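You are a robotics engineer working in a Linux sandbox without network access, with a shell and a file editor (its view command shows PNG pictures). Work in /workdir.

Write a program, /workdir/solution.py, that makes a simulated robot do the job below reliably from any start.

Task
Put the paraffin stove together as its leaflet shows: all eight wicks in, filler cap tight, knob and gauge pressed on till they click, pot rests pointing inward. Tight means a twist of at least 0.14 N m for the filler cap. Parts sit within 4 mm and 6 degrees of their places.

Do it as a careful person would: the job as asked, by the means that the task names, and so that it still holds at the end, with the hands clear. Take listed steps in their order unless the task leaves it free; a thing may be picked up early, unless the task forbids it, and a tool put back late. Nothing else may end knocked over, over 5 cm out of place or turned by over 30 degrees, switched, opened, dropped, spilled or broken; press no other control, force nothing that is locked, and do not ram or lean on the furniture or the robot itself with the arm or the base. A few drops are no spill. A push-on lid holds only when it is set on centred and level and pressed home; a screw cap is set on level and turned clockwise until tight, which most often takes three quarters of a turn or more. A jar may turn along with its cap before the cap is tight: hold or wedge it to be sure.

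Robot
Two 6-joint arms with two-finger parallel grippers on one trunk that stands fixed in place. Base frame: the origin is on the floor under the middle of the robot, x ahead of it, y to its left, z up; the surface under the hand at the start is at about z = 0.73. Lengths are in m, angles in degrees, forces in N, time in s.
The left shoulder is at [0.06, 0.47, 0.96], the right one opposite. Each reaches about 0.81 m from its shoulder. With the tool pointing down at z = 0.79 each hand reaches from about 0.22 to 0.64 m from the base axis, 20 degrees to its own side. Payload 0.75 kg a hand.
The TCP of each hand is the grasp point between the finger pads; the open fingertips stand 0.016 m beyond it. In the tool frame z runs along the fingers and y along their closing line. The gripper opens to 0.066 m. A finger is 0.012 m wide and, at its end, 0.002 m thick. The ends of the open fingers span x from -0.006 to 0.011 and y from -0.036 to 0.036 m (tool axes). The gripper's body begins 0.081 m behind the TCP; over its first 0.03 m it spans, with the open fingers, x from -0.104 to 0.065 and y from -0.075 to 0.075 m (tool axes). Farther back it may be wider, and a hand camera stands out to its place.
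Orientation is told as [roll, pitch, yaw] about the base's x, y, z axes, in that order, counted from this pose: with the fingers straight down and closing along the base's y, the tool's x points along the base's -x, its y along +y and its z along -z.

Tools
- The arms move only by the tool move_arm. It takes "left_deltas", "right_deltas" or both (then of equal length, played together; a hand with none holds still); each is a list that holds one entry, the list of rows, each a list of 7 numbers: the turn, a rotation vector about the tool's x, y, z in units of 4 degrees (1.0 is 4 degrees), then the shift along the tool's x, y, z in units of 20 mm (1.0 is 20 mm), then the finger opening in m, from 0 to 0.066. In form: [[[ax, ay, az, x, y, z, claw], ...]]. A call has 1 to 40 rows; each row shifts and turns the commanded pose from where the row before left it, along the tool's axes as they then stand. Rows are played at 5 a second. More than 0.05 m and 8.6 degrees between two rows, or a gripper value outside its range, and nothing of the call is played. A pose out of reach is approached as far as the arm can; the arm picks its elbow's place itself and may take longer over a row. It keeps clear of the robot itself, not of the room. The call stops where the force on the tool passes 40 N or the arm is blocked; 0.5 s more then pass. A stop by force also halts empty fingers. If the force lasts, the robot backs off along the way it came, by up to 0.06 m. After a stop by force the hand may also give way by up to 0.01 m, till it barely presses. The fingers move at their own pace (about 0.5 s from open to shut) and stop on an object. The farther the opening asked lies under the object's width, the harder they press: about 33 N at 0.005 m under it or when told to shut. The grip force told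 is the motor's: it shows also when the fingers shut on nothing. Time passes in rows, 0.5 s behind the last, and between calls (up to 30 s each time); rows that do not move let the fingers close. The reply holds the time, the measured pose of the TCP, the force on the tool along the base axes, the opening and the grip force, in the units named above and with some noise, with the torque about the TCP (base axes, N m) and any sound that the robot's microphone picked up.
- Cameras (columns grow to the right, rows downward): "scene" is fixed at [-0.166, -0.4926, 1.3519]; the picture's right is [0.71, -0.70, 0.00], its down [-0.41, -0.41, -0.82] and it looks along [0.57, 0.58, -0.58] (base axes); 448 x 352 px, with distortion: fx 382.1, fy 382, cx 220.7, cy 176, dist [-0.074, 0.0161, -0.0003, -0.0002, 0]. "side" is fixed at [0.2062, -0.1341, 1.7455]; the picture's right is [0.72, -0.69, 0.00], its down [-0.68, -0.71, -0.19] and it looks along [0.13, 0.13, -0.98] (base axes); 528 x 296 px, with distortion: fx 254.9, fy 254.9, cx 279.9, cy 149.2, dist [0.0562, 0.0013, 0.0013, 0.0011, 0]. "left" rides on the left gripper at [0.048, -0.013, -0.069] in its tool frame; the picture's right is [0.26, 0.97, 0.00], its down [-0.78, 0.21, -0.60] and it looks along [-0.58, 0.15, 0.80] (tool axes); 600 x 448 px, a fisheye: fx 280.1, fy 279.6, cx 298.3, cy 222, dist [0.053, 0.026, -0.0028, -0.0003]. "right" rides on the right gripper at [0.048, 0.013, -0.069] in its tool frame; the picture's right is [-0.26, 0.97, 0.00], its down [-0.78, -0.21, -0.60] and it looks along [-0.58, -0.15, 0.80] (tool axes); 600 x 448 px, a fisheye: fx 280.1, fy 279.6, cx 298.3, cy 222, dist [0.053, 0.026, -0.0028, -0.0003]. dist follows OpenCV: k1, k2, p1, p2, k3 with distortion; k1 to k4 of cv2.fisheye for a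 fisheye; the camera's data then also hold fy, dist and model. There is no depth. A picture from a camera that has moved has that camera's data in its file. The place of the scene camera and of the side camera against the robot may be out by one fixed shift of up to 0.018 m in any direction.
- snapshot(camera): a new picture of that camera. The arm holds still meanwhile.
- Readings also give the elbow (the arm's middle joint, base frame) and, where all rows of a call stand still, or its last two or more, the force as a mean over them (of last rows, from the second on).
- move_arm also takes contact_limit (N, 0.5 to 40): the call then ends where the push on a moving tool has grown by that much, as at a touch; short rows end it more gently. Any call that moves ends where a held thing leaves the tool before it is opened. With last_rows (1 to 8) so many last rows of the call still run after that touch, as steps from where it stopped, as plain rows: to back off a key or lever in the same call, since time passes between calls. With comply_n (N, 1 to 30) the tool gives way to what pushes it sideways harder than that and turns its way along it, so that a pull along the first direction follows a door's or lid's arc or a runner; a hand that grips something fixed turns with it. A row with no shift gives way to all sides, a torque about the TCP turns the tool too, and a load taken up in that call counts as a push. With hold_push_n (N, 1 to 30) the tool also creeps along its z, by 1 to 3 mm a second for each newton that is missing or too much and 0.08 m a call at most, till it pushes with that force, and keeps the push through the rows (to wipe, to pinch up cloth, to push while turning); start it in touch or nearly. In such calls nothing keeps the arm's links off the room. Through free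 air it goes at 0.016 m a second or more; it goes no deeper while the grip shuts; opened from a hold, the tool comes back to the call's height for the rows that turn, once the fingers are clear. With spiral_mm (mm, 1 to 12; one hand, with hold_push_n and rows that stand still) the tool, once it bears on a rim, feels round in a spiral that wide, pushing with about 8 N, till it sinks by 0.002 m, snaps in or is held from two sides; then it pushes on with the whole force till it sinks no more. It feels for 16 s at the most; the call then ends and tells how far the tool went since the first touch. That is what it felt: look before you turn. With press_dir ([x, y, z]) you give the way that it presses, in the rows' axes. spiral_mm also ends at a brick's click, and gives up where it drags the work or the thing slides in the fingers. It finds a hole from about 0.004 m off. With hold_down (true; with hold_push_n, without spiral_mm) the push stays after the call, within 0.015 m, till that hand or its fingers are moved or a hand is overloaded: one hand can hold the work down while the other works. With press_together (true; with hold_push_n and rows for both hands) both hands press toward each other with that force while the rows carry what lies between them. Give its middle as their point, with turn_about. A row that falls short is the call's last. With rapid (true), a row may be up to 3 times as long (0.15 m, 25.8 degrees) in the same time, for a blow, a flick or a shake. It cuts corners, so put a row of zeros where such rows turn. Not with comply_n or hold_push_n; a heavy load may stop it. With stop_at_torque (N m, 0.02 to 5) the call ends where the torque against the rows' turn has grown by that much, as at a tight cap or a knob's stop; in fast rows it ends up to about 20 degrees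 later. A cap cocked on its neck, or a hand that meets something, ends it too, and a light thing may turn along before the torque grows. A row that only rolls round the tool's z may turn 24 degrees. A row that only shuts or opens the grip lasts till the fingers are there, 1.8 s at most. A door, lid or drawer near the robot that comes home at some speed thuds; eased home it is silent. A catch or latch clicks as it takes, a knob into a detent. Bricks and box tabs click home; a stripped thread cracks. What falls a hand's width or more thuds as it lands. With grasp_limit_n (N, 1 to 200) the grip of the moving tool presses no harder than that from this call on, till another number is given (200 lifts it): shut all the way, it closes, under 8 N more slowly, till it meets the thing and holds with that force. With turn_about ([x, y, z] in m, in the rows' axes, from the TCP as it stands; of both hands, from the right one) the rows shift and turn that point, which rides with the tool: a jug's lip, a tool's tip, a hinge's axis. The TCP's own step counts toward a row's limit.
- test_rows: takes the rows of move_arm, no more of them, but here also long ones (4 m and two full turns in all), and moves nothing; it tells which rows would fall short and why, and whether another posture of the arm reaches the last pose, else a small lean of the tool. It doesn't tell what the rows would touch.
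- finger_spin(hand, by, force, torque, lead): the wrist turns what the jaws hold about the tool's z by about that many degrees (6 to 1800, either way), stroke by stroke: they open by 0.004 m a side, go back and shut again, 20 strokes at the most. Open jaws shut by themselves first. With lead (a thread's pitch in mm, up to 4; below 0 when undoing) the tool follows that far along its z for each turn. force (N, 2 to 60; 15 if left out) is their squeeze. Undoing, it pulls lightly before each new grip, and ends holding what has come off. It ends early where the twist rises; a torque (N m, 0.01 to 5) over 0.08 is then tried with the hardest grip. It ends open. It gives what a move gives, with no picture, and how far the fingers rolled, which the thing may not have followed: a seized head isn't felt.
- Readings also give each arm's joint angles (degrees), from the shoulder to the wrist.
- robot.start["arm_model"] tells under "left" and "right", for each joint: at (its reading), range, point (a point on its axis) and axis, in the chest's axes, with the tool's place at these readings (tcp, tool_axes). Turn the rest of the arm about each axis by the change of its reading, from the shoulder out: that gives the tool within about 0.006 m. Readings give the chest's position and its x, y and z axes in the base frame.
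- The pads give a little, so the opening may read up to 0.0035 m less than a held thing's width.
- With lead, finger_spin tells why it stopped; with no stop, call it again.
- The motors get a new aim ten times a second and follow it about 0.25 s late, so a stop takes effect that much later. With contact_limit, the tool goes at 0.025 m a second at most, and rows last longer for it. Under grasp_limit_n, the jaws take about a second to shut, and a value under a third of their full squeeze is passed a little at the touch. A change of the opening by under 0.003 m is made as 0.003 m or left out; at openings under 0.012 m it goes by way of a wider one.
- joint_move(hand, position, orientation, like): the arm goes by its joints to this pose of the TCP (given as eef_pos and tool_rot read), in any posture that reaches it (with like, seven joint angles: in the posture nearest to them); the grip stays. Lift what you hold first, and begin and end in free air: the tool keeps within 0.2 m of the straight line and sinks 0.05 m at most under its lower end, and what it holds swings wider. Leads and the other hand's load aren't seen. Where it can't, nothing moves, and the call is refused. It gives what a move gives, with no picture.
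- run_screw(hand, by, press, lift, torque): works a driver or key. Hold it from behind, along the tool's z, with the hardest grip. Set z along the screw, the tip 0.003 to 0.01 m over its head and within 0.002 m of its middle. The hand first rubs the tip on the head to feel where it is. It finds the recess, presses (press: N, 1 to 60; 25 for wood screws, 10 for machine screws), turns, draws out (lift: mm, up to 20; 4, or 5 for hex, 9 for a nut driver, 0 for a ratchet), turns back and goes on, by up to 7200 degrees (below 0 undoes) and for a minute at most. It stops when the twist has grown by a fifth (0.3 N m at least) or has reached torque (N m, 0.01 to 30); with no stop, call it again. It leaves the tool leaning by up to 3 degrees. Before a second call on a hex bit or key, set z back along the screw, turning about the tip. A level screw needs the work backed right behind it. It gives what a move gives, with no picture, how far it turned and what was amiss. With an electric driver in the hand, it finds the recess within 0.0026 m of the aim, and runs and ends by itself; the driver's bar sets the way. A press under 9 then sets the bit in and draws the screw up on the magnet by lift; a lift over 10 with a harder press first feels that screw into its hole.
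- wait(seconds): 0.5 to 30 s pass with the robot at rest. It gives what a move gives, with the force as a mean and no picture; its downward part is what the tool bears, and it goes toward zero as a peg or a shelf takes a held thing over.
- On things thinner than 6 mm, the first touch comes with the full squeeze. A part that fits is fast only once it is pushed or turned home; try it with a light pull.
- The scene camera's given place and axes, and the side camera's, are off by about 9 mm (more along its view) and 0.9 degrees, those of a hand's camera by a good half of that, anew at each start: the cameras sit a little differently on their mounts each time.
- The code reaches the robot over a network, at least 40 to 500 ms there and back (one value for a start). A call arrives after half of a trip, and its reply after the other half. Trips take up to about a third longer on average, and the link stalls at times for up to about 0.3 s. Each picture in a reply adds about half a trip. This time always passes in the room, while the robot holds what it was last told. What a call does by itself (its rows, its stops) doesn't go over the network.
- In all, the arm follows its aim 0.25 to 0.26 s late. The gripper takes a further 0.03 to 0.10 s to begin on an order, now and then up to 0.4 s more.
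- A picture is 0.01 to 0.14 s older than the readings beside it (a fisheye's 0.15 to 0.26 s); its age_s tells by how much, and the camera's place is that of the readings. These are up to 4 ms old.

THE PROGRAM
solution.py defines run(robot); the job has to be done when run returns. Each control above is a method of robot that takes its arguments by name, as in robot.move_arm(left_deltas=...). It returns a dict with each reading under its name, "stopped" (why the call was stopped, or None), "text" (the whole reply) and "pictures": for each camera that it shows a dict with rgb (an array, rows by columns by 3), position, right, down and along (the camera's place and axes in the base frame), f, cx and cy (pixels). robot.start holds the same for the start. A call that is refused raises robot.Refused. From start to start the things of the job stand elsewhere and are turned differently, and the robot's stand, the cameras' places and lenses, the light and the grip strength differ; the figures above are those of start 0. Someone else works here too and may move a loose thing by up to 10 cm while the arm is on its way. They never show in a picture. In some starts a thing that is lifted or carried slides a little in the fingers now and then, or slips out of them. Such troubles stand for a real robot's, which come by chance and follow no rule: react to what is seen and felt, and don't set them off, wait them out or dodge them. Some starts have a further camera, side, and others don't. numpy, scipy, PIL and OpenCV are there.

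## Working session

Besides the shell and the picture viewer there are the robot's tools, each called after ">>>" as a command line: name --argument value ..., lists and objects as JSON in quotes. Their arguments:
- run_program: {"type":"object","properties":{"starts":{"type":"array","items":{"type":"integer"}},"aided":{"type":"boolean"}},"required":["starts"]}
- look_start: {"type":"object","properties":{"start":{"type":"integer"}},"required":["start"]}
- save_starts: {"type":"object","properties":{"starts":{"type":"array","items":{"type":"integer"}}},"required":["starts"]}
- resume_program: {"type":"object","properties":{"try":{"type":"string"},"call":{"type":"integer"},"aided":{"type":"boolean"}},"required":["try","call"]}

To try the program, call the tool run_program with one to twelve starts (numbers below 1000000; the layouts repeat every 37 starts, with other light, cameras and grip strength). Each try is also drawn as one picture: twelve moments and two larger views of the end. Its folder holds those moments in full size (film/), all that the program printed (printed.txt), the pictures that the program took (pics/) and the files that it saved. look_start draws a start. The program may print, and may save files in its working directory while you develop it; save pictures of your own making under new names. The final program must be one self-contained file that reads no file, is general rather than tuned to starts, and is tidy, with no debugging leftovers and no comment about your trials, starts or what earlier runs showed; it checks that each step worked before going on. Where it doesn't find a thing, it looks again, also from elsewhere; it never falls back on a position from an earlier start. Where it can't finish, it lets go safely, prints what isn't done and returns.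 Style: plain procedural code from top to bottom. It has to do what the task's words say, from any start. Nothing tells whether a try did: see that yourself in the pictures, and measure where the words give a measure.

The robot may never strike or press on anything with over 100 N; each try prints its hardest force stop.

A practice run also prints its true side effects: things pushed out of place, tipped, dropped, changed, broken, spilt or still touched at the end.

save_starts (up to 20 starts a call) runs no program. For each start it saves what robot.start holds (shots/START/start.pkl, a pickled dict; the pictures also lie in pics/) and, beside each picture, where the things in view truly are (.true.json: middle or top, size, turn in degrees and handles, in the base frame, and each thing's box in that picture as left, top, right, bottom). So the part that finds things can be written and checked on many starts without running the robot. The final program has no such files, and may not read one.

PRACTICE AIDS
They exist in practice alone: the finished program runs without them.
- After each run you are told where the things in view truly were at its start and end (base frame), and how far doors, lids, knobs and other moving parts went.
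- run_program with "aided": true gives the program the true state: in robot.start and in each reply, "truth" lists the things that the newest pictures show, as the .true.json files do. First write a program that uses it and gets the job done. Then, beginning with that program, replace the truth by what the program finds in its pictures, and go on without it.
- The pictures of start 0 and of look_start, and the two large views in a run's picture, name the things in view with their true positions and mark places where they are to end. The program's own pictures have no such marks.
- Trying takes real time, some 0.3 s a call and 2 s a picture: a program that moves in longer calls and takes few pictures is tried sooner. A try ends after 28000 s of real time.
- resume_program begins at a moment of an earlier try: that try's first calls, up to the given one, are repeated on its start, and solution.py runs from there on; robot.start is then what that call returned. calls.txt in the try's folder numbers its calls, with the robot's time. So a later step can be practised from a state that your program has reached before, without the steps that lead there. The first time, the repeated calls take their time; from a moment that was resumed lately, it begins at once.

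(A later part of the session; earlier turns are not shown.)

```bash
cd /workdir; cat src/30_calib.py src/40_parts.py src/45_survey.py
```

```text
# ---------------------------------------------------------------- the tank
# Its frame has the origin on the table under its middle.

TUBES = [0.034 * turn("z", 22.5 + 45 * k)[:, 0] + [0, 0, 0.1] for k in range(8)]
SOCKETS = [0.084 * turn("z", 90 * k)[:, 0] + [0, 0, 0.095] for k in range(4)]
NECK = np.array([0.068, -0.068, 0.070])
KNOB_SPINDLE = np.array([-0.068, -0.068, 0.068])
GAUGE_SPINDLE = np.array([0.068, 0.068, 0.068])
DECK, PLATE, RIM = 0.056, 0.0923, 0.099


def at_height(point, height):
    return np.array([point[0], point[1], height])


def behind(points, eye, radius, bottom, top, bore=0.0):
    """Which points an upright cylinder or tube round the origin hides from the eye."""
    rays = eye - points
    first, last = (np.clip((level - points[:, 2]) / np.maximum(rays[:, 2], 1e-6), 0, 1) for level in (bottom, top))
    nearest = np.clip(-(points * rays)[:, :2].sum(axis=1) / (length(rays[:, :2]) ** 2 + 1e-12), first, last)
    radii = [length((points + share[:, None] * rays)[:, :2]) for share in (nearest, first, last)]
    return (last > first) & (radii[0] < radius) & (np.maximum(*radii[1:]) >= bore)


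def tank_outline(eye, view):
    """The edges of the tank that show from a place in its frame."""
    facing = heading(eye)
    hidden = np.degrees(np.arccos(min(1, 0.066 / length(eye[:2])))) + 6
    edges = [arc([0, 0, RIM], 0.0645, "any", 60, facing + hidden, facing + 360 - hidden),
             arc([0, 0, 0.1], 0.019, "light", 12, facing + 110, facing + 250),
             arc(at_height(KNOB_SPINDLE, DECK), 0.0173, "red", 24), arc(at_height(GAUGE_SPINDLE, DECK), 0.0173, "light", 24)]
    edges += [arc(at_height(tube, 0.098), 0.0044, "dark", 12) for tube in TUBES] + [arc(NECK, 0.009, "dark", 20)]
    for socket in SOCKETS:
        for k in range(4):
            out, along = turn("z", 90 * k).T[:2]
            edges.append(line(socket + 0.0056 * out - 0.004 * along, socket + 0.0056 * out + 0.004 * along, out, "dark", 4))
    outline = np.concatenate(edges)
    return outline[~behind(outline[:, :3], eye, 0.063, 0.088, RIM) | (outline[:, 2] > 0.09)]


def spot_tubes(view, middle, half):
    """How well the ring of brass tubes shows in a view within half of a place, and its rough pose."""
    xs, ys = axes_round(middle, half + 0.045)
    brass = np.multiply(*from_above(view, likeness(view.colour, "brass"), xs, ys, TABLE + 0.097))
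    found = []
    for yaw in range(0, 45, 5):
        ring = np.array(TUBES) @ turn("z", yaw).T
        match = filtered(brass, stamp(ring, 0.007)) - filtered(brass, stamp(ring @ turn("z", 22.5), 0.004))
        score, place = peaks(match, xs, ys)[0]
        found.append((score, pose(turn("z", yaw), place)))
    return max(found, key=lambda each: each[0])


def redness(view, tank):
    disc = arc(at_height(KNOB_SPINDLE, DECK), 0.012, "red", 24)[:, :3]
    return sample(likeness(view.colour, "red"), pixels_of(view, apply(tank, disc))).mean()


def sight_tank(views, middle, half):
    """Notes in each view that shows the bare tank how it stands against the camera; returns these views."""
    spotted = [(view, frame) for view in views for score, frame in [spot_tubes(view, middle, half)] if score > 0.25]
    if not spotted:
        return []

    def turned(frame, yaw):
        return frame @ pose(turn("z", 45 * round((yaw - heading(frame[:, 0])) / 45)))

    yaw = max(range(0, 360, 15), key=lambda yaw: sum(redness(view, turned(frame, yaw)) for view, frame in spotted))
    return [view for view, frame in spotted if measure_tank(view, turned(frame, yaw), [5, 5, 5, 0.01, 0.01, 0.015])]


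def measure_tank(view, guess, spread):
    fit = fit_outline([view], tank_outline, guess, spread)
    view.sight = Record(pose=inverse(view.camera) @ fit.pose, told=fit.told)
    view.fit = fit  #dev
    return fit.share > 0.6 and fit.count > 100


# ---------------------------------------------------------------- calibration

def finger_outline(eye, view):
    edges = []
    for side in (-1, 1):
        for start, end, outward, count, least in FINGER_LINES:
            if 1000 * (view.width / 2 - side * eye[1]) > least:
                edges.append(line(*on_finger([start, end], view.width, side), np.multiply(outward, [1, side, 1]), "dark", count))
    return np.concatenate(edges)


def fit_fingers(hand, views):
    """Finds how the camera sits on the hand from the outline of the fingers; tells whether that worked."""
    arm = arms[hand]
    for view in views:
        view.camera, view.free = arm.mount, np.ones_like(view.free)
    steps = np.arange(-0.018, 0.0181, 0.002)
    start = best_of(views, finger_outline, [pose(place=shift) for shift in grid(steps, steps, steps)])
    fit = fit_outline(views, finger_outline, np.eye(4), [0.8] * 3 + [0.007] * 3, (10, 8, 6, 4, 3, 2, 1.5), start)
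    if fit.share > 0.6:
        arm.mount = inverse(fit.pose) @ arm.mount
        arm.fingers = Record(pose=inverse(arm.mount), told=fit.told)
    return fit.share > 0.6


def whitened(sight, predicted, floor):
    """The miss between a measured pose and a predicted one, in units of what the measurement can tell."""
    doubt = 4 * np.linalg.inv(sight.told) + np.diag(np.square(floor))
    return np.linalg.solve(np.linalg.cholesky(doubt), to_vector(inverse(sight.pose) @ predicted))


def adjust_arms(views):
    """Finds each arm's joint offsets, its place and its camera's mount from sights of the tank. Returns their misses."""
    mounts = {hand: inverse(arm.fingers.pose) for hand, arm in arms.items()}
    spread = [1, 0.5, 0.5, 2.5, 3, 4, 0.006, 0.006, 0.006]

    def misses(values):
        world.tank = pose(turn("z", values[0]), [*values[1:3], TABLE])
        rest = []
        for (hand, arm), part in zip(arms.items(), values[3:].reshape(2, 15)):
            arm.offset, arm.shift, arm.mount = part[:6], part[6:9], from_vector(part[9:]) @ mounts[hand]
            rest += [part[:9] / spread, whitened(arm.fingers, inverse(arm.mount), [0.15] * 3 + [0.0002] * 3)]
        sights = [whitened(view.sight, inverse(true_tool(view.hand, view.joints) @ arms[view.hand].mount) @ world.tank,
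                           [0.08] * 3 + [0.00015] * 3) for view in views]
        return np.concatenate(sights + rest)

    first = views[-1].camera @ views[-1].sight.pose
    values = np.r_[heading(first[:, 0]), first[:2, 3], np.zeros(30)]
    scale = np.r_[1, 0.005, 0.005, np.tile(np.r_[spread, [0.3] * 3, [0.001] * 3], 2)]
    for loss in ("soft_l1", "cauchy"):
        values = least_squares(misses, values, x_scale=scale, loss=loss, f_scale=2, max_nfev=25).x
    return length(misses(values)[:6 * len(views)].reshape(-1, 6))


def plate_grey(views):
    """The colour of the tank's grey plate to a camera."""
    ring = apply(world.tank, arc([0, 0, PLATE], 0.049, "any", 60)[:, :3])
    return np.median([colour for view in views for pixels in [pixels_of(view, ring)]
                      for colour in sample(view.rgb, pixels)[sample(view.free, pixels) > 0.5]], axis=0)


# ---------------------------------------------------------------- the parts
# A part's frame has the origin under its middle; a pot rest's is under its post, with x along its bar.
# Rings are the level circles that show as edges: radius, height, colour step and which side of them shows.

SHAPES = {
    "cap": Record(radius=0.0163, height=0.017, hollow=False, tint="black", side="dark",
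                  rings=[(0.0163, 0.017, "dark", "far"), (0.0163, 0, "dark", "near")]),
    "gauge": Record(radius=0.013, height=0.022, hollow=False, tint="white", side="any",
                    rings=[(0.0086, 0.022, "dark", "all"), (0.013, 0.021, "light", "far")]),
    "knob": Record(radius=0.014, height=0.021, hollow=False, tint="red", side="red",
                   rings=[(0.014, 0.021, "red", "far"), (0.014, 0, "red", "near")]),
    "wick": Record(radius=0.0037, height=0.062, hollow=False, tint="white", side="white",
                   rings=[(0.0036, 0.0616, "any", "far"), (0.0036, 0.0004, "any", "near")]),
    "inner sleeve": Record(radius=0.0255, height=0.074, hollow=True, tint="steel", side="any",
                           rings=[(0.023, 0.0735, "dark", "all"), (0.0254, 0.0735, "light", "far"), (0.0254, 0, "dark", "near"),
                                  (0.023, 0, "any", "far")]),
    "outer sleeve": Record(radius=0.0443, height=0.068, hollow=True, tint="soot", side="dark",
                           rings=[(0.0421, 0.0668, "dark", "all"), (0.0443, 0.0668, "any", "far"), (0.0443, 0, "dark", "near"),
                                  (0.0421, 0, "light", "far")]),
    "heat shield": Record(radius=0.0605, height=0.088, hollow=True, tint="white", side="any",
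                          rings=[(0.058, 0.087, "dark", "all"), (0.0605, 0.087, "light", "far"), (0.0605, 0, "any", "near"),
                                 (0.058, 0, "any", "far")]),
    "flame spreader": Record(radius=0.029, height=0.0115, hollow=False, tint="brass", side=None,
                             rings=[(0.029, 0.0115, "brass", "all")])}
WICK_HOLES = grid([-0.018, 0.018], [-0.054, -0.018, 0.018, 0.054], [0.006])
POST = np.array([[-0.0043, -0.0043, 0], [0.0043, 0.0043, 0.14]])
BAR = np.array([[-0.005, -0.005, 0.138], [0.05, 0.005, 0.148]])
REST_HOLES = grid([0], [-0.063, -0.021, 0.021, 0.063], [0.014])


def height_of(kind):
    return BAR[1, 2] if kind == "pot rest" else SHAPES[kind].height


def seeing(views, point):
    return [view for view in views if apply(inverse(view.camera), point)[2] > 0
            and sample(view.free, pixels_of(view, point[None]))[0] > 0.5
            and length(view.camera[:3, 3] - point) < 1.9 * (view.camera[2, 3] - point[2])]


def colour_at(views, points):
    """The median colour of these points in the views that see them."""
    colours = [sample(view.colour, pixels)[sample(view.free, pixels) > 0.5]
               for view in views for pixels in [pixels_of(view, points)]]
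    colours = np.concatenate(colours + [np.zeros((0, 3))])
    return np.median(colours, axis=0) if len(colours) else np.full(3, 9.0)


def round_outline(kind):
    """A function that gives the edges of a round part as they show from a place in its frame."""
    shape = SHAPES[kind]

    def outline_from(eye, view):
        facing, half = heading(eye), np.degrees(np.arccos(min(1, shape.radius / length(eye[:2]))))
        spans = {"all": (0, 360), "far": (facing + half, facing + 360 - half), "near": (facing - half, facing + half)}
        edges = [arc([0, 0, height], radius, step, int((16 + 800 * radius) * np.ptp(spans[part]) / 360), *spans[part])
                 for radius, height, step, part in shape.rings]
        for out in [turn("z", facing + way * half)[:, 0] for way in (-1, 1) if shape.side and half > 20]:
            edges.append(line(shape.radius * out, shape.radius * out + [0, 0, shape.height], out, shape.side, int(250 * shape.height)))
        outline = np.concatenate(edges)
        return outline[(length(outline[:, :2]) > shape.radius - 0.001) | (outline[:, 2] > 0.001)
                       | ~behind(outline[:, :3], eye, 1, shape.height - 0.001, shape.height, shape.radius - 0.004)]

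    return outline_from


def looks_like(kind, views, frame):
    shape = SHAPES[kind]
    radius, height = (shape.radius - 0.001, shape.height - 0.012) if shape.hollow else (0.82 * shape.radius, shape.height)
    score = likeness(colour_at(views, apply(frame, arc([0, 0, height], radius, "any", 16)[:, :3])), shape.tint)
    if kind == "gauge":
        score = min(score, likeness(colour_at(views, apply(frame, [[0, 0, height]])), "orange"))
    return score


def spot_round(kind, views, middle, half):
    """The rough pose of a round part that stands on the table within half of a place, or None."""
    shape = SHAPES[kind]
    xs, ys = axes_round(middle, np.add(half, shape.radius + 0.005))
    found = []
    for match, place in peaks(ring_match(views, xs, ys, shape.radius, TABLE + shape.height), xs, ys, 6):
        colour = looks_like(kind, seeing(views, place + [0, 0, shape.height]), pose(place=place))
        if match > 0.3 and colour > 0.3:
            found.append((match * np.sqrt(colour), pose(place=place)))
    return max(found, key=lambda each: each[0])[1] if found else None


def spot_pattern(image, xs, ys, spots, gaps, radius, yaws):
    """How well and where a map is high at the spots of a pattern and low at its gaps."""
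    found = []
    for yaw in yaws:
        axes = turn("z", yaw)
        match, place = peaks(filtered(image, stamp(spots @ axes.T, radius)) - filtered(image, stamp(gaps @ axes.T, radius)), xs, ys)[0]
        found.append((match, pose(axes, place)))
    return max(found, key=lambda each: each[0])


def spot_wick_rack(views, middle, half):
    xs, ys = axes_round(middle, np.add(half, 0.07))
    white = mean_likeness(views, "white", xs, ys, TABLE + 0.066)
    gaps = np.concatenate([WICK_HOLES + shift for shift in grid([-0.012, 0.012], [-0.012, 0.012], [0])])
    return spot_pattern(white, xs, ys, WICK_HOLES, gaps, 0.004, range(-90, 90, 3))


def spot_rest_rack(views, middle, half):
    xs, ys = axes_round(middle, np.add(half, 0.09))
    black = mean_likeness(views, "black", xs, ys, TABLE + 0.16)
    bars = np.concatenate([REST_HOLES + [x, 0, 0] for x in np.arange(-0.022, 0.023, 0.004)])
    gaps = np.concatenate([bars + [0, y, 0] for y in (-0.016, 0.016)] + [REST_HOLES + [x, 0, 0] for x in (-0.037, 0.037)])
    return spot_pattern(black, xs, ys, bars, gaps, 0.005, range(0, 180, 3))


def box_outline(eye, low, high):
    """The edges of a dark box that show against what lies behind it."""
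    edges, bounds = [], np.array([low, high])
    for along, a, b in ((0, 1, 2), (1, 2, 0), (2, 0, 1)):
        for i, j in ((0, 0), (0, 1), (1, 0), (1, 1)):
            if ((eye[a] - bounds[i, a]) * (i - 0.5) > 0) != ((eye[b] - bounds[j, b]) * (j - 0.5) > 0):
                ends, out = bounds.copy(), np.zeros(3)
                ends[:, a], ends[:, b], out[[a, b]] = bounds[i, a], bounds[j, b], [i - 0.5, j - 0.5]
                edges.append(line(*ends, unit(out), "dark", 3 + int(250 * (high[along] - low[along]))))
    return np.concatenate(edges)


def through_box(points, eye, low, high):
    """Which points lie on a ray from the eye that passes through a box."""
    shares = (np.array([low, high])[:, None] - eye) / (points - eye + 1e-12)
    return shares.min(axis=0).max(axis=1) < np.minimum(shares.max(axis=0).min(axis=1), 1)


def rest_outline(sunk):
    """A function that gives the edges of a pot rest whose post is hidden up to a height."""
    def outline_from(eye, view):
        post = POST + [[0, 0, sunk], [0, 0, 0]]
        edges = [box_outline(eye, *post), box_outline(eye, *BAR)]
        outline = np.concatenate([part[~through_box(part[:, :3] + 3e-4 * part[:, 6:9], eye, *other)]
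                                  for part, other in zip(edges, (BAR, post))])
        return outline[(outline[:, 2] > sunk) | (sunk == 0)]

    return outline_from


# ---------------------------------------------------------------- looking round

SURVEY = [(0.52, 0.30, 12), (0.42, 0.30, 0), (0.29, 0.28, 0), (0.29, 0.04, 0), (0.39, 0.05, 8), (0.46, 0.08, 20)]
WORKSPACE = ([0.47, 0.0], [0.26, 0.42])


def survey_poses(hand):
    return [pose(leaning(0, lean), [x, -SIDE[hand] * y, 1.02]) for x, y, lean in SURVEY]


def viewing_pose(hand, point, distance, roll, swing, lean):
    """A reachable pose, well above the table, with a point in the free part of the picture; or None."""
    bearing = heading(point - SHOULDER[hand])
    for share, farther, more in grid([1, 0.6, 0.2], [0, 0.04, 0.09, 0.14], range(0, 60 - lean, 3)):
        axes = turn("z", bearing + share * swing) @ turn("y", -lean - more) @ turn("z", -share * swing) @ DOWN @ turn("z", roll)
        tool = pose(axes, point - axes @ ((distance + farther) * np.array([-0.2, 0, 0.98]) + arms[hand].mount[:3, 3]))
        joints = joints_for(hand, tool)
        if joints is not None and joints[2] > 32 and tool[2, 3] > 0.95 and tool[0, 3] < 0.56:
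            return tool
    return None


def glance(hand, tool):
    """Takes a picture from a pose high above everything."""
    follow(hand, [joints_for(hand, tool)], grip=OPEN)
    return snap(hand)


def learn_camera(hand):
    """Finds a camera's place on its hand, and its rough colours, from the fingers against the wall."""
    arm = arms[hand]
    for lean in (50, 60, 40):
        views = [glance(hand, pose(leaning(0, lean), [0.42, -SIDE[hand] * 0.25, 1.08]))]
        set_grip(hand, 0.04)
        views.append(snap(hand))
        arm.grey = 0.6 * np.median(views[0].rgb[views[0].free > 0], axis=0)
        if fit_fingers(hand, [refresh(view) for view in views]):
            return
    raise Trouble("the %s camera does not make out its fingers" % hand)


def calibrate():
    """Looks over the table and round the tank with each hand, and fits the arms to what was seen. Returns the views."""
    views, sights = [], []
    follow("right", [joints_for("right", home("right"))])
    for hand in HANDS:
        learn_camera(hand)
        views += [glance(hand, tool) for tool in survey_poses(hand)]
        sights += sight_tank([view for view in views if view.hand == hand], [0.52, 0.05], 0.24)
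        if not sights:
            raise Trouble("the tank is not in sight")
        middle = at_height(np.median([(view.camera @ view.sight.pose)[:3, 3] for view in sights], axis=0), TABLE + 0.1)
        tools = [viewing_pose(hand, middle, 0.24, *way) for way in ((-120, 0, 6), (-50, 60, 20), (0, 0, 30), (50, -60, 20), (120, 0, 6))]
        close = [glance(hand, tool) for tool in tools if tool is not None]
        views, sights = views + close, sights + sight_tank(close, middle, 0.08)
        follow(hand, [joints_for(hand, home(hand))])
    adjust_arms(sights)
    for hand in HANDS:
        arms[hand].grey = plate_grey([refresh(view) for view in sights if view.hand == hand])
    sights = [view for view in views if measure_tank(refresh(view), world.tank, [1, 1, 1, 0.003, 0.003, 0.003])]
    misses = adjust_arms(sights)
    LOG("calibration", misses.round(1), *[(arm.offset, arm.shift * 1000) for arm in arms.values()])  #dev
    if min(sum(view.hand == hand and miss < 5 for view, miss in zip(sights, misses)) for hand in HANDS) < 5:
        raise Trouble("the views of the tank disagree")
    return [refresh(view) for view in views]


def new_part(kind, frame, hole):
    world.parts.append(Record(kind=kind, pose=frame, hole=hole, held=False, fitted=False, mishaps=[]))


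def find_parts(views):
    """Notes where each part and the two racks stand."""
    world.parts = []
    for kind in SHAPES:
        if kind != "wick":
            frame = spot_round(kind, views, *WORKSPACE)
            if frame is None:
                raise Trouble("the %s is not in sight" % kind)
            new_part(kind, frame, None)
    (wicks, wick_rack), (rests, rest_rack) = spot_wick_rack(views, *WORKSPACE), spot_rest_rack(views, *WORKSPACE)
    if min(wicks, rests) < 0.2:
        raise Trouble("a rack is not in sight")
    ways = [rest_rack @ pose(turn("z", yaw)) @ pose(place=(-0.031, 0, 0)) for yaw in (0, 180)]
    rest_rack = max(ways, key=lambda rack: sum(
        likeness(colour_at(views, apply(rack, hole + [[0.003, 0, 0.06], [0.004, 0, 0.08]])), "soot") for hole in REST_HOLES))
    for hole in WICK_HOLES:
        frame = wick_rack @ pose(place=hole)
        new_part("wick", frame, Record(pose=frame, depth=0.02, rise=0.062, on_tank=False))
    for hole in REST_HOLES:
        frame = rest_rack @ pose(place=hole)
        new_part("pot rest", frame @ pose(turn("y", 3.3)), Record(pose=frame, depth=0.03, rise=0.032, on_tank=False))
    world.racks = [solid(wick_rack, 0, 0.026, 0, (0.036, 0.072)), solid(rest_rack, 0, 0.014, 0, (0.05, 0.082), (0.027, 0, 0)),
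                   solid(rest_rack, 0, 0.044, 0, (0.009, 0.072))]
    skin = np.concatenate([apply(part.pose, corners_of(part.kind)) for part in world.parts])
    world.low, world.high = skin[:, :2].min(axis=0), skin[:, :2].max(axis=0)
    world.back = max(world.high[0] + 0.025, world.tank[0, 3] + 0.16)
```

```bash
cd /workdir; cat src/50_motion.py src/60_plan.py
```

```text
# ---------------------------------------------------------------- keeping clear
# A solid is an upright block with rounded corners, or a ring; a hand and its load are sets of spheres.

FINGER_SECTIONS = np.array([[-81, -26, 26, 8, 30], [-48, -24, 28, 6, 26], [-25, -16, 17, 4, 20], [0, -7, 11.7, 1.5, 9],
                            [15.8, -1.6, 8.9, 0, 2.7]])
FINGER_POINTS = np.array([[x, out, z] for z in (15.8, 12, 8, 4, 0, -5, -10, -15, -20, -26, -33, -40, -48, -57, -66)
                          for section in [[np.interp(z, FINGER_SECTIONS[:, 0], column) for column in FINGER_SECTIONS.T[1:]]]
                          for x in np.linspace(*section[:2], 4) for out in section[2:]])
BODY = np.array([[0, y, -98, 26] for y in (-52, -26, 0, 26, 52)] + [[-45, 0, -112, 32], [-76, -8, -112, 30], [-76, 8, -112, 30]]
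                + [[44, 0, -100, 22]] + [[0, 0, z, 42] for z in (-140, -170, -200)]) / 1000


def solid(frame, low, high, radius=0.0, half=(0, 0), middle=(0, 0, 0), wall=1.0):
    x, y, z = apply(frame, middle)
    return [x, y, np.radians(heading(frame[:, 0])), *half, radius, wall, z + low, z + high]


def tank_solids(tank):
    return ([solid(tank, 0, DECK, 0.045, (0.057, 0.057)), solid(tank, 0, PLATE, 0.0646),
             solid(tank, 0, RIM, 0.0646, wall=0.004), solid(tank, 0, 0.1, 0.0405), solid(tank, -0.02, 0, 0.0115, middle=NECK)]
            + [solid(tank, -0.04, 0, 0, (0.0085, 0.0085), socket) for socket in SOCKETS]
            + [solid(tank, -0.02, 0, 0.004, middle=spindle) for spindle in (KNOB_SPINDLE, GAUGE_SPINDLE)])


def part_solids(kind, frame):
    if kind == "pot rest":
        return ([solid(frame, -0.023, 0.023, 0, (0.0055, 0.0045), (0, 0, z)) for z in (0.023, 0.069, 0.115)]
                + [solid(frame, -0.006, 0.006, 0, (0.0275, 0.005), (0.0225, 0, 0.143))])
    shape = SHAPES[kind]
    if kind == "flame spreader":
        return [solid(frame, 0, shape.height, shape.radius), solid(frame, 0, 0.026, 0.0065)]
    return [solid(frame, 0, shape.height, shape.radius, wall=0.0025 if shape.hollow else 1.0)]


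def solids(*left_out, tank=None):
    """All that is known to stand on the table, but for these parts."""
    rows = [solid(pose(place=(world.back + 0.5, 0, TABLE)), 0, 0.3, 0, (0.5, 2))] + world.racks
    rows += tank_solids(world.tank if tank is None else tank)
    for part in world.parts:
        if not part.held and not any(part is other for other in left_out):
            rows += part_solids(part.kind, part.pose)
    return np.array(rows)


def gaps(spheres, rows):
    """How far each sphere is from each solid."""
    x, y, yaw, half_x, half_y, radius, wall, low, high = np.asarray(rows).T
    local = (spheres[..., :1] - x + 1j * (spheres[..., 1:2] - y)) * np.exp(-1j * yaw)
    across, along = np.abs(local.real) - half_x, np.abs(local.imag) - half_y
    flat = np.hypot(np.maximum(across, 0), np.maximum(along, 0)) + np.minimum(np.maximum(across, along), 0) - radius
    flat, up = np.maximum(flat, -flat - wall), np.maximum(low - spheres[..., 2:3], spheres[..., 2:3] - high)
    return np.hypot(np.maximum(flat, 0), np.maximum(up, 0)) + np.minimum(np.maximum(flat, up), 0) - spheres[..., 3:]


def with_radius(points, radius=0.0):
    return np.c_[points, np.full(len(points), radius)]


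def corners_of(kind):
    """Points on a part's skin, in its own frame."""
    if kind == "pot rest":
        return np.concatenate([grid([-0.005, 0.005], [-0.005, 0.005], np.linspace(0, 0.148, 12)),
                               grid(np.linspace(0.01, 0.05, 4), [-0.005, 0.005], [0.138, 0.148])])
    shape = SHAPES[kind]
    return np.concatenate([arc([0, 0, z], shape.radius, "any", int(6 + 400 * shape.radius))[:, :3]
                           for z in np.linspace(0, shape.height, 2 + int(shape.height / 0.025))])


def hand_spheres(hand, tool, opening, elbow=None):
    fingers = np.concatenate([on_finger(FINGER_POINTS, opening, side) for side in (-1, 1)])
    spheres = np.concatenate([with_radius(fingers), BODY, [[0.05, 0.013 * SIDE[hand], -0.078, 0.024]]])
    spheres[:, :3] = apply(tool, spheres[:, :3])
    if elbow is not None:
        spheres = np.concatenate([spheres, with_radius(np.linspace(spheres[-2, :3], elbow, 7), 0.042)])
    return spheres


def clearance(hand, joints, opening, rows, loaded=False):
    """The least gap between an arm at these joint angles, with or without its load, and the solids or the table."""
    arm = arms[hand]
    tool, points, _ = linkage(hand, joints + arm.offset)
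    tool = shifted(tool, *arm.shift)
    spheres = hand_spheres(hand, tool, opening, points[2])
    if loaded and arm.load:
        spheres = np.concatenate([spheres, with_radius(apply(tool @ arm.held, corners_of(arm.load.kind)))])
    lowest = (spheres[:, 2] - spheres[:, 3]).min()
    rows = rows[rows[:, 8] > lowest - 0.04]
    return min(gaps(spheres, rows).min(initial=0.04), lowest - TABLE)


# ---------------------------------------------------------------- moving

def between(start, end, share):
    change = Rotation.from_matrix(start[:3, :3].T @ end[:3, :3]).as_rotvec()
    return pose(start[:3, :3] @ Rotation.from_rotvec(change * share).as_matrix(), start[:3, 3] + share * (end[:3, 3] - start[:3, 3]))


def backed(tool, distance):
    return tool @ pose(place=(0, 0, -distance))


def straight_path(hand, corners):
    """Joint angles along straight lines from where the tool is through these poses."""
    path, start = [], tool_now(hand)
    for end in corners:
        count = 1 + int(length(end[:3, 3] - start[:3, 3]) / 0.02)
        path += [joints_for(hand, between(start, end, k / count)) for k in range(1, count + 1)]
        start = end
    if any(joints is None for joints in path):
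        raise Trouble("the %s arm does not reach along its way" % hand)
    return path


def slide(hand, *corners, step=0.012, **options):
    return follow(hand, straight_path(hand, corners), step, **options)


def detour(hand, joints, rise, back):
    """Joint angles with the tool higher and nearer to the robot, drawn in toward the shoulder as far as need be."""
    tool = shifted(true_tool(hand, joints), x=-back, z=rise)
    inward = unit((SHOULDER[hand] - backed(tool, 0.2)[:3, 3]) * [1, 1, 0])
    for distance in np.arange(0, 0.2, 0.015):
        found = joints_for(hand, shifted(tool, *inward * distance))
        if found is not None and found[2] > min(joints[2], 30) - 2 and abs(found[5] - joints[5]) < 90:
            return found
    return joints


def route(hand, goal, opening):
    """The way to these joint angles with the least detour that keeps clear of everything."""
    start, rows = arms[hand].joints, solids()
    at_ends = [clearance(hand, joints, opening, rows, True) for joints in (start, goal)]
    ends = np.array([true_tool(hand, joints)[:3, 3] for joints in (start, goal)])
    best = (-1.0, None)
    for level, back in sorted(grid([0, 0.03, 0.06, 0.1, 0.15, 0.2], [0, 0.07, 0.14, 0.22]).tolist(), key=sum):
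        heights = np.minimum(ends[:, 2].max() - ends[:, 2], 0.08) * (level > 0) + np.minimum(level, 1.12 - ends[:, 2])
        corners = [detour(hand, joints, max(rise, 0), min(back, max(end[0] - 0.2, 0)))
                   for joints, rise, end in zip((start, goal), heights, ends)] + [goal]
        spare = 1.0
        for joints in in_rows(hand, start, corners, 0.015):
            away = length(true_tool(hand, joints)[:3, 3] - ends)
            wanted = min(0.025, *(np.minimum(at_ends, 0.01) - 0.002 + 0.2 * away))
            spare = min(spare, clearance(hand, joints, opening, rows, True) - wanted)
            if spare < best[0]:
                break
        if spare >= 0:
            return corners
        best = max(best, (spare, corners), key=lambda each: each[0])
    if best[0] < -0.012:
        raise Trouble("there is no clear way for the %s arm" % hand)
    return best[1]


def home(hand):
    return pose(DOWN, [0.24, -SIDE[hand] * 0.40, 1.08])


def go_home(hand):
    if length(tool_now(hand)[:3, 3] - home(hand)[:3, 3]) > 0.05:
        follow(hand, route(hand, joints_for(hand, home(hand)), arms[hand].width))


def travel(hand, tool, grip=None, last=0.0):
    """Takes the other arm out of the way and moves the tool to a pose; the last stretch is straight down."""
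    go_home(HANDS[hand == "left"])
    goal, above = joints_for(hand, tool), joints_for(hand, shifted(tool, z=last))
    if goal is None:
        raise Trouble("the %s arm does not reach its goal" % hand)
    opening = max(arms[hand].width, grip or 0)
    follow(hand, route(hand, goal if above is None else above, opening) + [goal], 0.03 if arms[hand].load else 0.035, grip)


def settle(hand, tool, points, tolerance, tries=6):
    """Moves straight to a pose until these points of the tool's frame are right, seen from above."""
    for attempt in range(tries):
        misses = apply(tool_now(hand), points) - apply(tool, points)
        LOG("   settle", attempt, misses[0] * 1000)  #dev
        if length(misses * [1, 1, 0.5]).max() < tolerance * (1 + 0.15 * attempt):
            return
        slide(hand, tool, step=0.008)


def press(hand, forces, **options):
    """Leans on what the fingers touch with these downward forces in turn, by winding up each joint as its load asks."""
    arm = arms[hand]
    tool, points, axes = linkage(hand, arm.joints + arm.offset)
    per_newton = (axes * np.cross(apply(tool, PINCH) - points, [0, 0, -1])).sum(axis=1) / STIFFNESS
    slack = joint_lags(hand, arm.joints).mean(axis=0)
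    aims = [arm.joints + slack + force * per_newton for force in forces]
    return send(hand, in_rows(hand, arm.aim, aims, 0.005), **options)


# ---------------------------------------------------------------- choosing how to hold a part
# A station is a place where a part can stand: its pose there, how deep it sits in its hole, and how high it must rise.

PINCH = np.array([0.0036, 0, 0.012])
GRASPS = {"cap": (0.009, 0.0326), "gauge": (0.011, 0.026), "knob": (0.011, 0.028), "wick": (0.0545, 0.008),
          "inner sleeve": (0.058, 0.051), "outer sleeve": (0.061, 0.0025), "heat shield": (0.076, 0.0025),
          "flame spreader": (0.0195, 0.013)}


def hold_at(point, bearing, lean, width, cost=0.0):
    """A way to hold something: the tool's pose in that thing's frame."""
    axes = leaning(bearing, lean)
    return Record(tool=pose(axes, point - axes @ PINCH), point=np.array(point), width=width,
                  opening=min(width + (0.012 if width > 0.005 else 0.009), OPEN), cost=cost + (abs(lean) / 25) ** 1.5 - min(lean, 0) / 20)


def holds(kind):
    if kind == "pot rest":
        return ([hold_at([0.002, 0, 0.134], bearing, lean, 0.01) for bearing in (0, 180) for lean in range(-30, 61, 10)]
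                + [hold_at([0, 0, 0.113], bearing, lean, 0.009) for bearing in (90, -90) for lean in (45, 52, 60, 68)])
    height, width = GRASPS[kind]
    walls = [side * (SHAPES[kind].radius - width / 2) for side in (-1, 1)] if width < 0.005 else [0]
    return [hold_at([0, wall, height], 0, lean, width) for wall in walls for lean in range(-20, 51, 10)]


def strain(joints, margin=True):
    """What it costs to work with the arm stretched or a joint near its stop; infinite where it can't."""
    if joints is None or joints[2] < (31 if margin else 17):
        return np.inf
    near_stop = np.maximum(10 - np.minimum(joints - JOINT_LOW, JOINT_HIGH - joints), 0).sum()
    return (max(55 - joints[2], 0) / 15) ** 2 + near_stop / 8 + (joints[5] / 130) ** 4 + (max(35 - joints[4], 0) / 10) ** 2


def best_stance(hand, kind, hold, station, rows, margin=True):
    """The cheapest turn of a part at a station for a hold: its cost and the part's pose."""
    options = []
    if length(station.pose[:2, 3] - SHOULDER[hand][:2]) > 0.82:
        return np.inf, None
    for spin in [0] if kind == "pot rest" else range(0, 360, 15):
        frame = station.pose @ pose(turn("z", spin))
        tool = frame @ hold.tool
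        joints = joints_for(hand, tool)
        if strain(joints, margin) < np.inf:
            path = [joints] + [joints_for(hand, other) for other in
                               (backed(tool, 0.018), backed(tool, 0.045), shifted(tool, z=station.rise + 0.015))]
            strains = [strain(joints, margin) for joints in path]
            if max(strains) < np.inf and np.ptp([joints[5] for joints in path]) < 90:
                options.append((max(strains[0], 0.7 * max(strains)), frame, path))
    best = (np.inf, None)
    rows = rows[length(rows[:, :2] - station.pose[:2, 3]) < 0.3 + rows[:, 3]]
    own = np.concatenate([rows, part_solids(kind, station.pose)])
    for cost, frame, path in sorted(options, key=lambda each: each[0]):
        if cost >= best[0] - 0.1:
            break
        for joints, others in zip(path, (own, own, own, rows)):
            gap = clearance(hand, joints, hold.opening, others)
            cost += np.inf if gap < (0.0015 if margin else -0.003) else 0.3 * max(0.004 - gap, 0) / 0.001
            if cost >= best[0]:
                break
        else:
            best = cost, frame
    return best


def plan_ways(part, stations):
    """For each station, the cost of taking a part there, if need be by way of the others, and the first hop of that way."""
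    stations, rows = [station_of(part)] + stations, solids(part)
    grips = [(hand, number, hold) for hand in HANDS for number, hold in enumerate(holds(part.kind))]
    costs = np.array([[best_stance(hand, part.kind, hold, station, rows)[0] + hold.cost / 2 + part.mishaps.count((hand, number))
                       for hand, number, hold in grips] for station in stations])
    pairs = costs[:, None] + costs
    totals, previous = dijkstra(pairs.min(axis=2) + 4, indices=0, return_predecessors=True)
    ways = []
    for end, goal in enumerate(stations[1:], 1):
        first = end
        while previous[first] > 0:
            first = previous[first]
        hand, number, hold = grips[pairs[0, first].argmin()]
        ways.append(Record(cost=totals[end], goal=goal, station=stations[first], hand=hand, number=number, hold=hold))
    return ways
```

```bash
cd /workdir; cat src/70_carry.py
```

```text
# ---------------------------------------------------------------- measuring parts and the tank

def hides(part, view, points):
    """Which points a part hides from a view, with a little to spare."""
    back = inverse(view.tool @ arms[view.hand].held if part.held else part.pose)
    points, eye = apply(back, points), apply(back, view.camera[:3, 3])
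    if part.kind == "pot rest":
        return through_box(points, eye, *POST + [[-0.002], [0.002]]) | through_box(points, eye, *BAR + [[-0.002], [0.002]])
    shape = SHAPES[part.kind]
    return behind(points, eye, shape.radius + 0.001, -0.002, shape.height + 0.001, (shape.radius - 0.004) * shape.hollow)


def in_sight(outline_from, frame, *own):
    """The outline of a thing at about this pose without what other parts and the burner hide."""
    def visible_from(eye, view):
        outline = outline_from(eye, view)
        points = apply(frame, outline[:, :3])
        hidden = behind(apply(inverse(world.tank), points), apply(inverse(world.tank), view.camera[:3, 3]), 0.063, 0.085, 0.09)
        for part in world.parts:
            if not any(part is other for other in own) and (not part.held or arms[view.hand].load is part):
                hidden |= hides(part, view, points)
        return outline[~hidden]

    return visible_from


def outline_for(part, frame, sunk=0.0):
    def outline_from(eye, view):
        outline = (rest_outline(sunk) if part.kind == "pot rest" else round_outline(part.kind))(eye, view)
        return outline[outline[:, 2] >= sunk - 1e-6]

    return in_sight(outline_from, frame, part)


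def stove_outline(eye, view):
    """The edges of the tank and of the larger parts that are on it, in the tank's frame."""
    edges = [in_sight(tank_outline, world.tank)(eye, view)]
    for part in world.parts:
        if part.fitted and part.kind not in ("wick", "pot rest"):
            place = apply(inverse(world.tank), part.pose[:3, 3])
            outline = outline_for(part, world.tank @ pose(place=place), 0.01 * SHAPES[part.kind].hollow)(eye - place, view)
            edges.append(outline + np.pad(place, (0, 9)))
    return np.concatenate(edges)


def upright(frame):
    return pose(turn("z", heading(frame[:, 0])), at_height(frame[:, 3], TABLE))


def move_tank(frame):
    """Notes a new pose of the tank, and with it of all that sits on it."""
    change = frame @ inverse(world.tank)
    for part in world.parts:
        if part.hole and part.hole.on_tank and not part.held:
            part.pose = change @ part.pose
    for seat in world.seats:
        seat.pose = change @ seat.pose
    world.tank = frame


def check_tank(view, spread=(0.01, 0.01, 1.5, 0.003, 0.003, 0.0003)):
    """Refines the tank's pose from a view; tells whether it was seen about where it should be."""
    fit = fit_outline([view], stove_outline, world.tank, spread)
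    LOG("   tank %.2f/%d" % (fit.share, fit.count), to_vector(inverse(world.tank) @ fit.pose)[2:] * [1, 1e3, 1e3, 1e3])  #dev
    SHOW(view, fit.pose, stove_outline, "tank")  #dev
    if fit.share < 0.5 or fit.count < 25:
        return False
    move_tank(upright(fit.pose))
    return True


def fit_part(part, view, guess, spread, pivot, starts, tag):
    """The best fit of a part's outline from several first poses; None where it is not seen."""
    sunk = part.hole.depth + 0.002 if part.hole and not part.held and height_of(part.kind) > 0.03 else 0.0
    outline_from = outline_for(part, guess, sunk)
    firsts = [(best_of([view], outline_from, starts), (4, 3, 2, 2)), (guess, (6, 4, 3, 2, 2)), (guess, (14, 10, 8, 6, 4, 3, 2, 2))]
    fit = max((fit_outline([view], outline_from, guess, spread, reaches, start, pivot, 0.5) for start, reaches in firsts),
              key=lambda fit: fit.count)
    LOG("   %s %s %.2f/%d" % (tag, part.kind, fit.share, fit.count), to_vector(inverse(guess) @ fit.pose) * [1, 1, 1, 1e3, 1e3, 1e3], TRUTH(part.kind, fit.pose))  #dev
    SHOW(view, fit.pose, outline_from, tag)  #dev
    return fit.pose if fit.share > 0.4 and fit.count > 8 else None


def check_part(part, view):
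    """Refines a standing part's pose from a view; tells whether it was seen about where it should be."""
    tilt = 1.5 if part.hole else 0.01
    spread = [tilt, tilt, 4 if part.kind == "pot rest" else 0.01, 0.003, 0.003, 0.0004]
    steps = np.arange(-0.008, 0.0081, 0.001)
    found = fit_part(part, view, part.pose, spread, (0, 0, part.hole.depth if part.hole else 0),
                     [shifted(part.pose, x, y) for x, y in grid(steps, steps)], "part")
    if found is not None:
        part.pose = found
    return found is not None


def check_seat(part, view):
    """Measures a part that is in a seat; tells whether it sits right."""
    seat = part.hole
    guess = spun_like(part.kind, seat.pose, part.pose) @ pose(turn("y", 3.0 * (part.kind == "pot rest")))
    spread = [2, 2, 4 if part.kind == "pot rest" else 0.01, seat.play, seat.play, 0.004]
    found = fit_part(part, view, guess, spread, (0, 0, seat.depth),
                     [shifted(guess, z=high) for high in np.arange(0, seat.depth + 0.003, 0.001)], "seat")
    if found is None:
        return False
    part.pose, miss = found, to_vector(inverse(guess) @ found)
    return length(miss[:2]) < 4 and abs(miss[2]) < 5 and length(miss[3:5]) < 0.0035 and miss[5] < 0.003


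def check_load(hand, view):
    """Refines how the load sits in the fingers from a view; tells whether it was seen."""
    arm = arms[hand]
    guess = view.tool @ arm.held
    starts = [shifted(view.tool @ pose(turn("y", angle), PINCH) @ pose(place=-PINCH) @ arm.held, z=-drop)
              for angle, drop in grid(np.arange(-12, 13), np.arange(-0.002, 0.0081, 0.001))]
    found = fit_part(arm.load, view, guess, [3, 3, 2, 0.001, 0.001, 0.0015], apply(inverse(arm.held), PINCH), starts, "load")
    if found is not None:
        arm.held = inverse(view.tool) @ found
    return found is not None


# ---------------------------------------------------------------- picking up and setting down

NUDGES = np.array([[0, 0], [0, 0], [1.8, 0], [-1.8, 0], [0, 1.5], [0, -1.5], [3.6, 0], [-3.6, 0]]) / 1000


def on_table(frame):
    return Record(pose=frame, depth=0.0, rise=0.01, on_tank=False)


def station_of(part):
    return Record(**{**vars(part.hole), "pose": part.pose}) if part.hole else on_table(part.pose)


def spun_like(kind, frame, other):
    """A round part's pose turned about its own axis to face like another pose."""
    return frame if kind == "pot rest" else frame @ pose(turn("z", heading((inverse(frame) @ other)[:, 0])))


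def close_in(hand, tool, last):
    """Brings the open fingers to a pose; they are lined up before the last stretch."""
    slide(hand, backed(tool, last + 0.015), backed(tool, last), step=0.008)
    settle(hand, backed(tool, last), [PINCH], 0.002)
    slide(hand, tool, step=0.008, free=False)


def pick(part, hand, hold):
    arm = arms[hand]
    stance = best_stance(hand, part.kind, hold, station_of(part), solids(part), False)[1]
    travel(hand, backed(stance @ hold.tool, 0.045), hold.opening)
    if not check_part(part, snap(hand)):
        raise Trouble("the %s is not where it was" % part.kind)
    part.pose = spun_like(part.kind, part.pose, stance)
    tool = part.pose @ hold.tool
    close_in(hand, tool, 0.02)
    LOG("   at grasp", to_vector(inverse(tool) @ tool_now(hand)) * [1, 1, 1, 1e3, 1e3, 1e3])  #dev
    held = inverse(tool_now(hand)) @ part.pose
    reply = set_grip(hand, 0)
    LOG("   width %.4f force %.1f" % (arm.width, reply[hand + "_grip_force"]))  #dev
    if not max(hold.width - 0.005, 0.0008) < arm.width < hold.width + 0.003:
        raise Trouble("the fingers missed the %s" % part.kind)
    part.held, part.fitted, arm.load = True, False, part
    arm.held = shifted(held, y=-apply(held, hold.point)[1])
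    slide(hand, shifted(tool_now(hand), z=station_of(part).rise + 0.015), step=0.01)
    LOG("   lifted, width %.4f" % arm.width)  #dev


def line_up(hand, station, stance, nudge):
    """Looks at the load and the tank and brings the load right over a station's mouth; returns the tool's pose at the seat."""
    arm = arms[hand]
    slide(hand, shifted(stance @ inverse(arm.held), z=station.rise + 0.007))
    view = snap(hand)
    if not check_load(hand, view):
        raise Trouble("the %s is not seen in the hand" % arm.load.kind)
    if station.on_tank:
        check_tank(view)
    tool = spun_like(arm.load.kind, station.pose, stance) @ inverse(arm.held)
    tool = shifted(tool, *turn("z", heading(tool[:, 1]) - 90)[:2, :2] @ nudge)
    slide(hand, shifted(tool, z=station.rise + 0.01), shifted(tool, z=station.depth + 0.004), step=0.006)
    settle(hand, shifted(tool, z=station.depth + 0.004), [arm.held[:3, 3]], 0.0007 if station.depth else 0.003)
    return tool


def work_in(hand, tool):
    """Goes down to a pose in short steps until it is there or sticks; tells by how much the tool stays above it."""
    before, high = np.inf, tool_now(hand)[2, 3] - tool[2, 3]
    while 0.001 < high < before - 0.006:
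        slide(hand, shifted(tool, z=max(high - 0.012, -0.002)), step=0.004, free=False)
        before, high = high, tool_now(hand)[2, 3] - tool[2, 3]
        LOG("   in: high %.1f" % (high * 1000), (apply(tool_now(hand), arms[hand].held[:3, 3]) - apply(tool, arms[hand].held[:3, 3]))[:2] * 1000, arms[hand].force)  #dev
    return high


def press_on(hand):
    """Presses the load ever harder until it clicks."""
    for force in range(14, 60, 7):
        reply = press(hand, [force] * 3)
        LOG("   press", force, arms[hand].force, SOUND(reply), in_tank(hand))  #dev
        if "snap" in reply["text"] or "click" in reply["text"]:
            press(hand, [force, force / 2, 0, 0])
            return True
        if reply["stopped"]:
            break
    press(hand, [10, 0, 0])
    return False


def let_go(hand, hold, station):
    arm = arms[hand]
    part = arm.load
    set_grip(hand, hold.opening)
    part.pose = spun_like(part.kind, station.pose, tool_now(hand) @ arm.held)
    part.hole, part.held, arm.load = station if station.depth else None, False, None
    slide(hand, backed(tool_now(hand), 0.045), step=0.01)


def put(hand, hold, station):
    """Sets the load into a station; tells whether it is seen to sit right there."""
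    arm = arms[hand]
    part = arm.load
    stance = best_stance(hand, part.kind, Record(tool=inverse(arm.held), opening=hold.opening), station, solids(), False)[1]
    if stance is None:
        raise Trouble("the %s can't be set down as it is held" % part.kind)
    travel(hand, shifted(stance @ inverse(arm.held), z=station.rise + 0.015), last=0.015)
    for nudge in NUDGES:
        if work_in(hand, line_up(hand, station, stance, nudge)) < max(station.depth - 0.003, 0.004):
            break
    else:
        slide(hand, shifted(tool_now(hand), z=station.rise - station.depth + 0.015))
        raise Trouble("the %s does not go in" % part.kind)
    fast = press_on(hand) if station.on_tank and part.kind in ("gauge", "knob") else True
    let_go(hand, hold, station)
    view = snap(hand)
    if station.on_tank:
        check_tank(view)
        return check_seat(part, view) and fast
    return check_part(part, view)


def hop(part, way):
    """Takes a part over the first stretch of its way; tells whether it is seen to sit right there."""
    if way.cost == np.inf:
        raise Trouble("no hand can take the %s to its place" % part.kind)
    LOG("hop", part.kind, way.hand, "cost %.1f" % way.cost, way.hold.point, "lean %.0f" % np.degrees(np.arccos(-way.hold.tool[2, 2])), "from", part.pose[:2, 3], "to", way.station.pose[:2, 3], "goal", way.goal.pose[:2, 3])  #dev
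    part.mishaps.append((way.hand, way.number))
    pick(part, way.hand, way.hold)
    right = put(way.hand, way.hold, way.station)
    if right:
        part.mishaps.pop()
    return right
```

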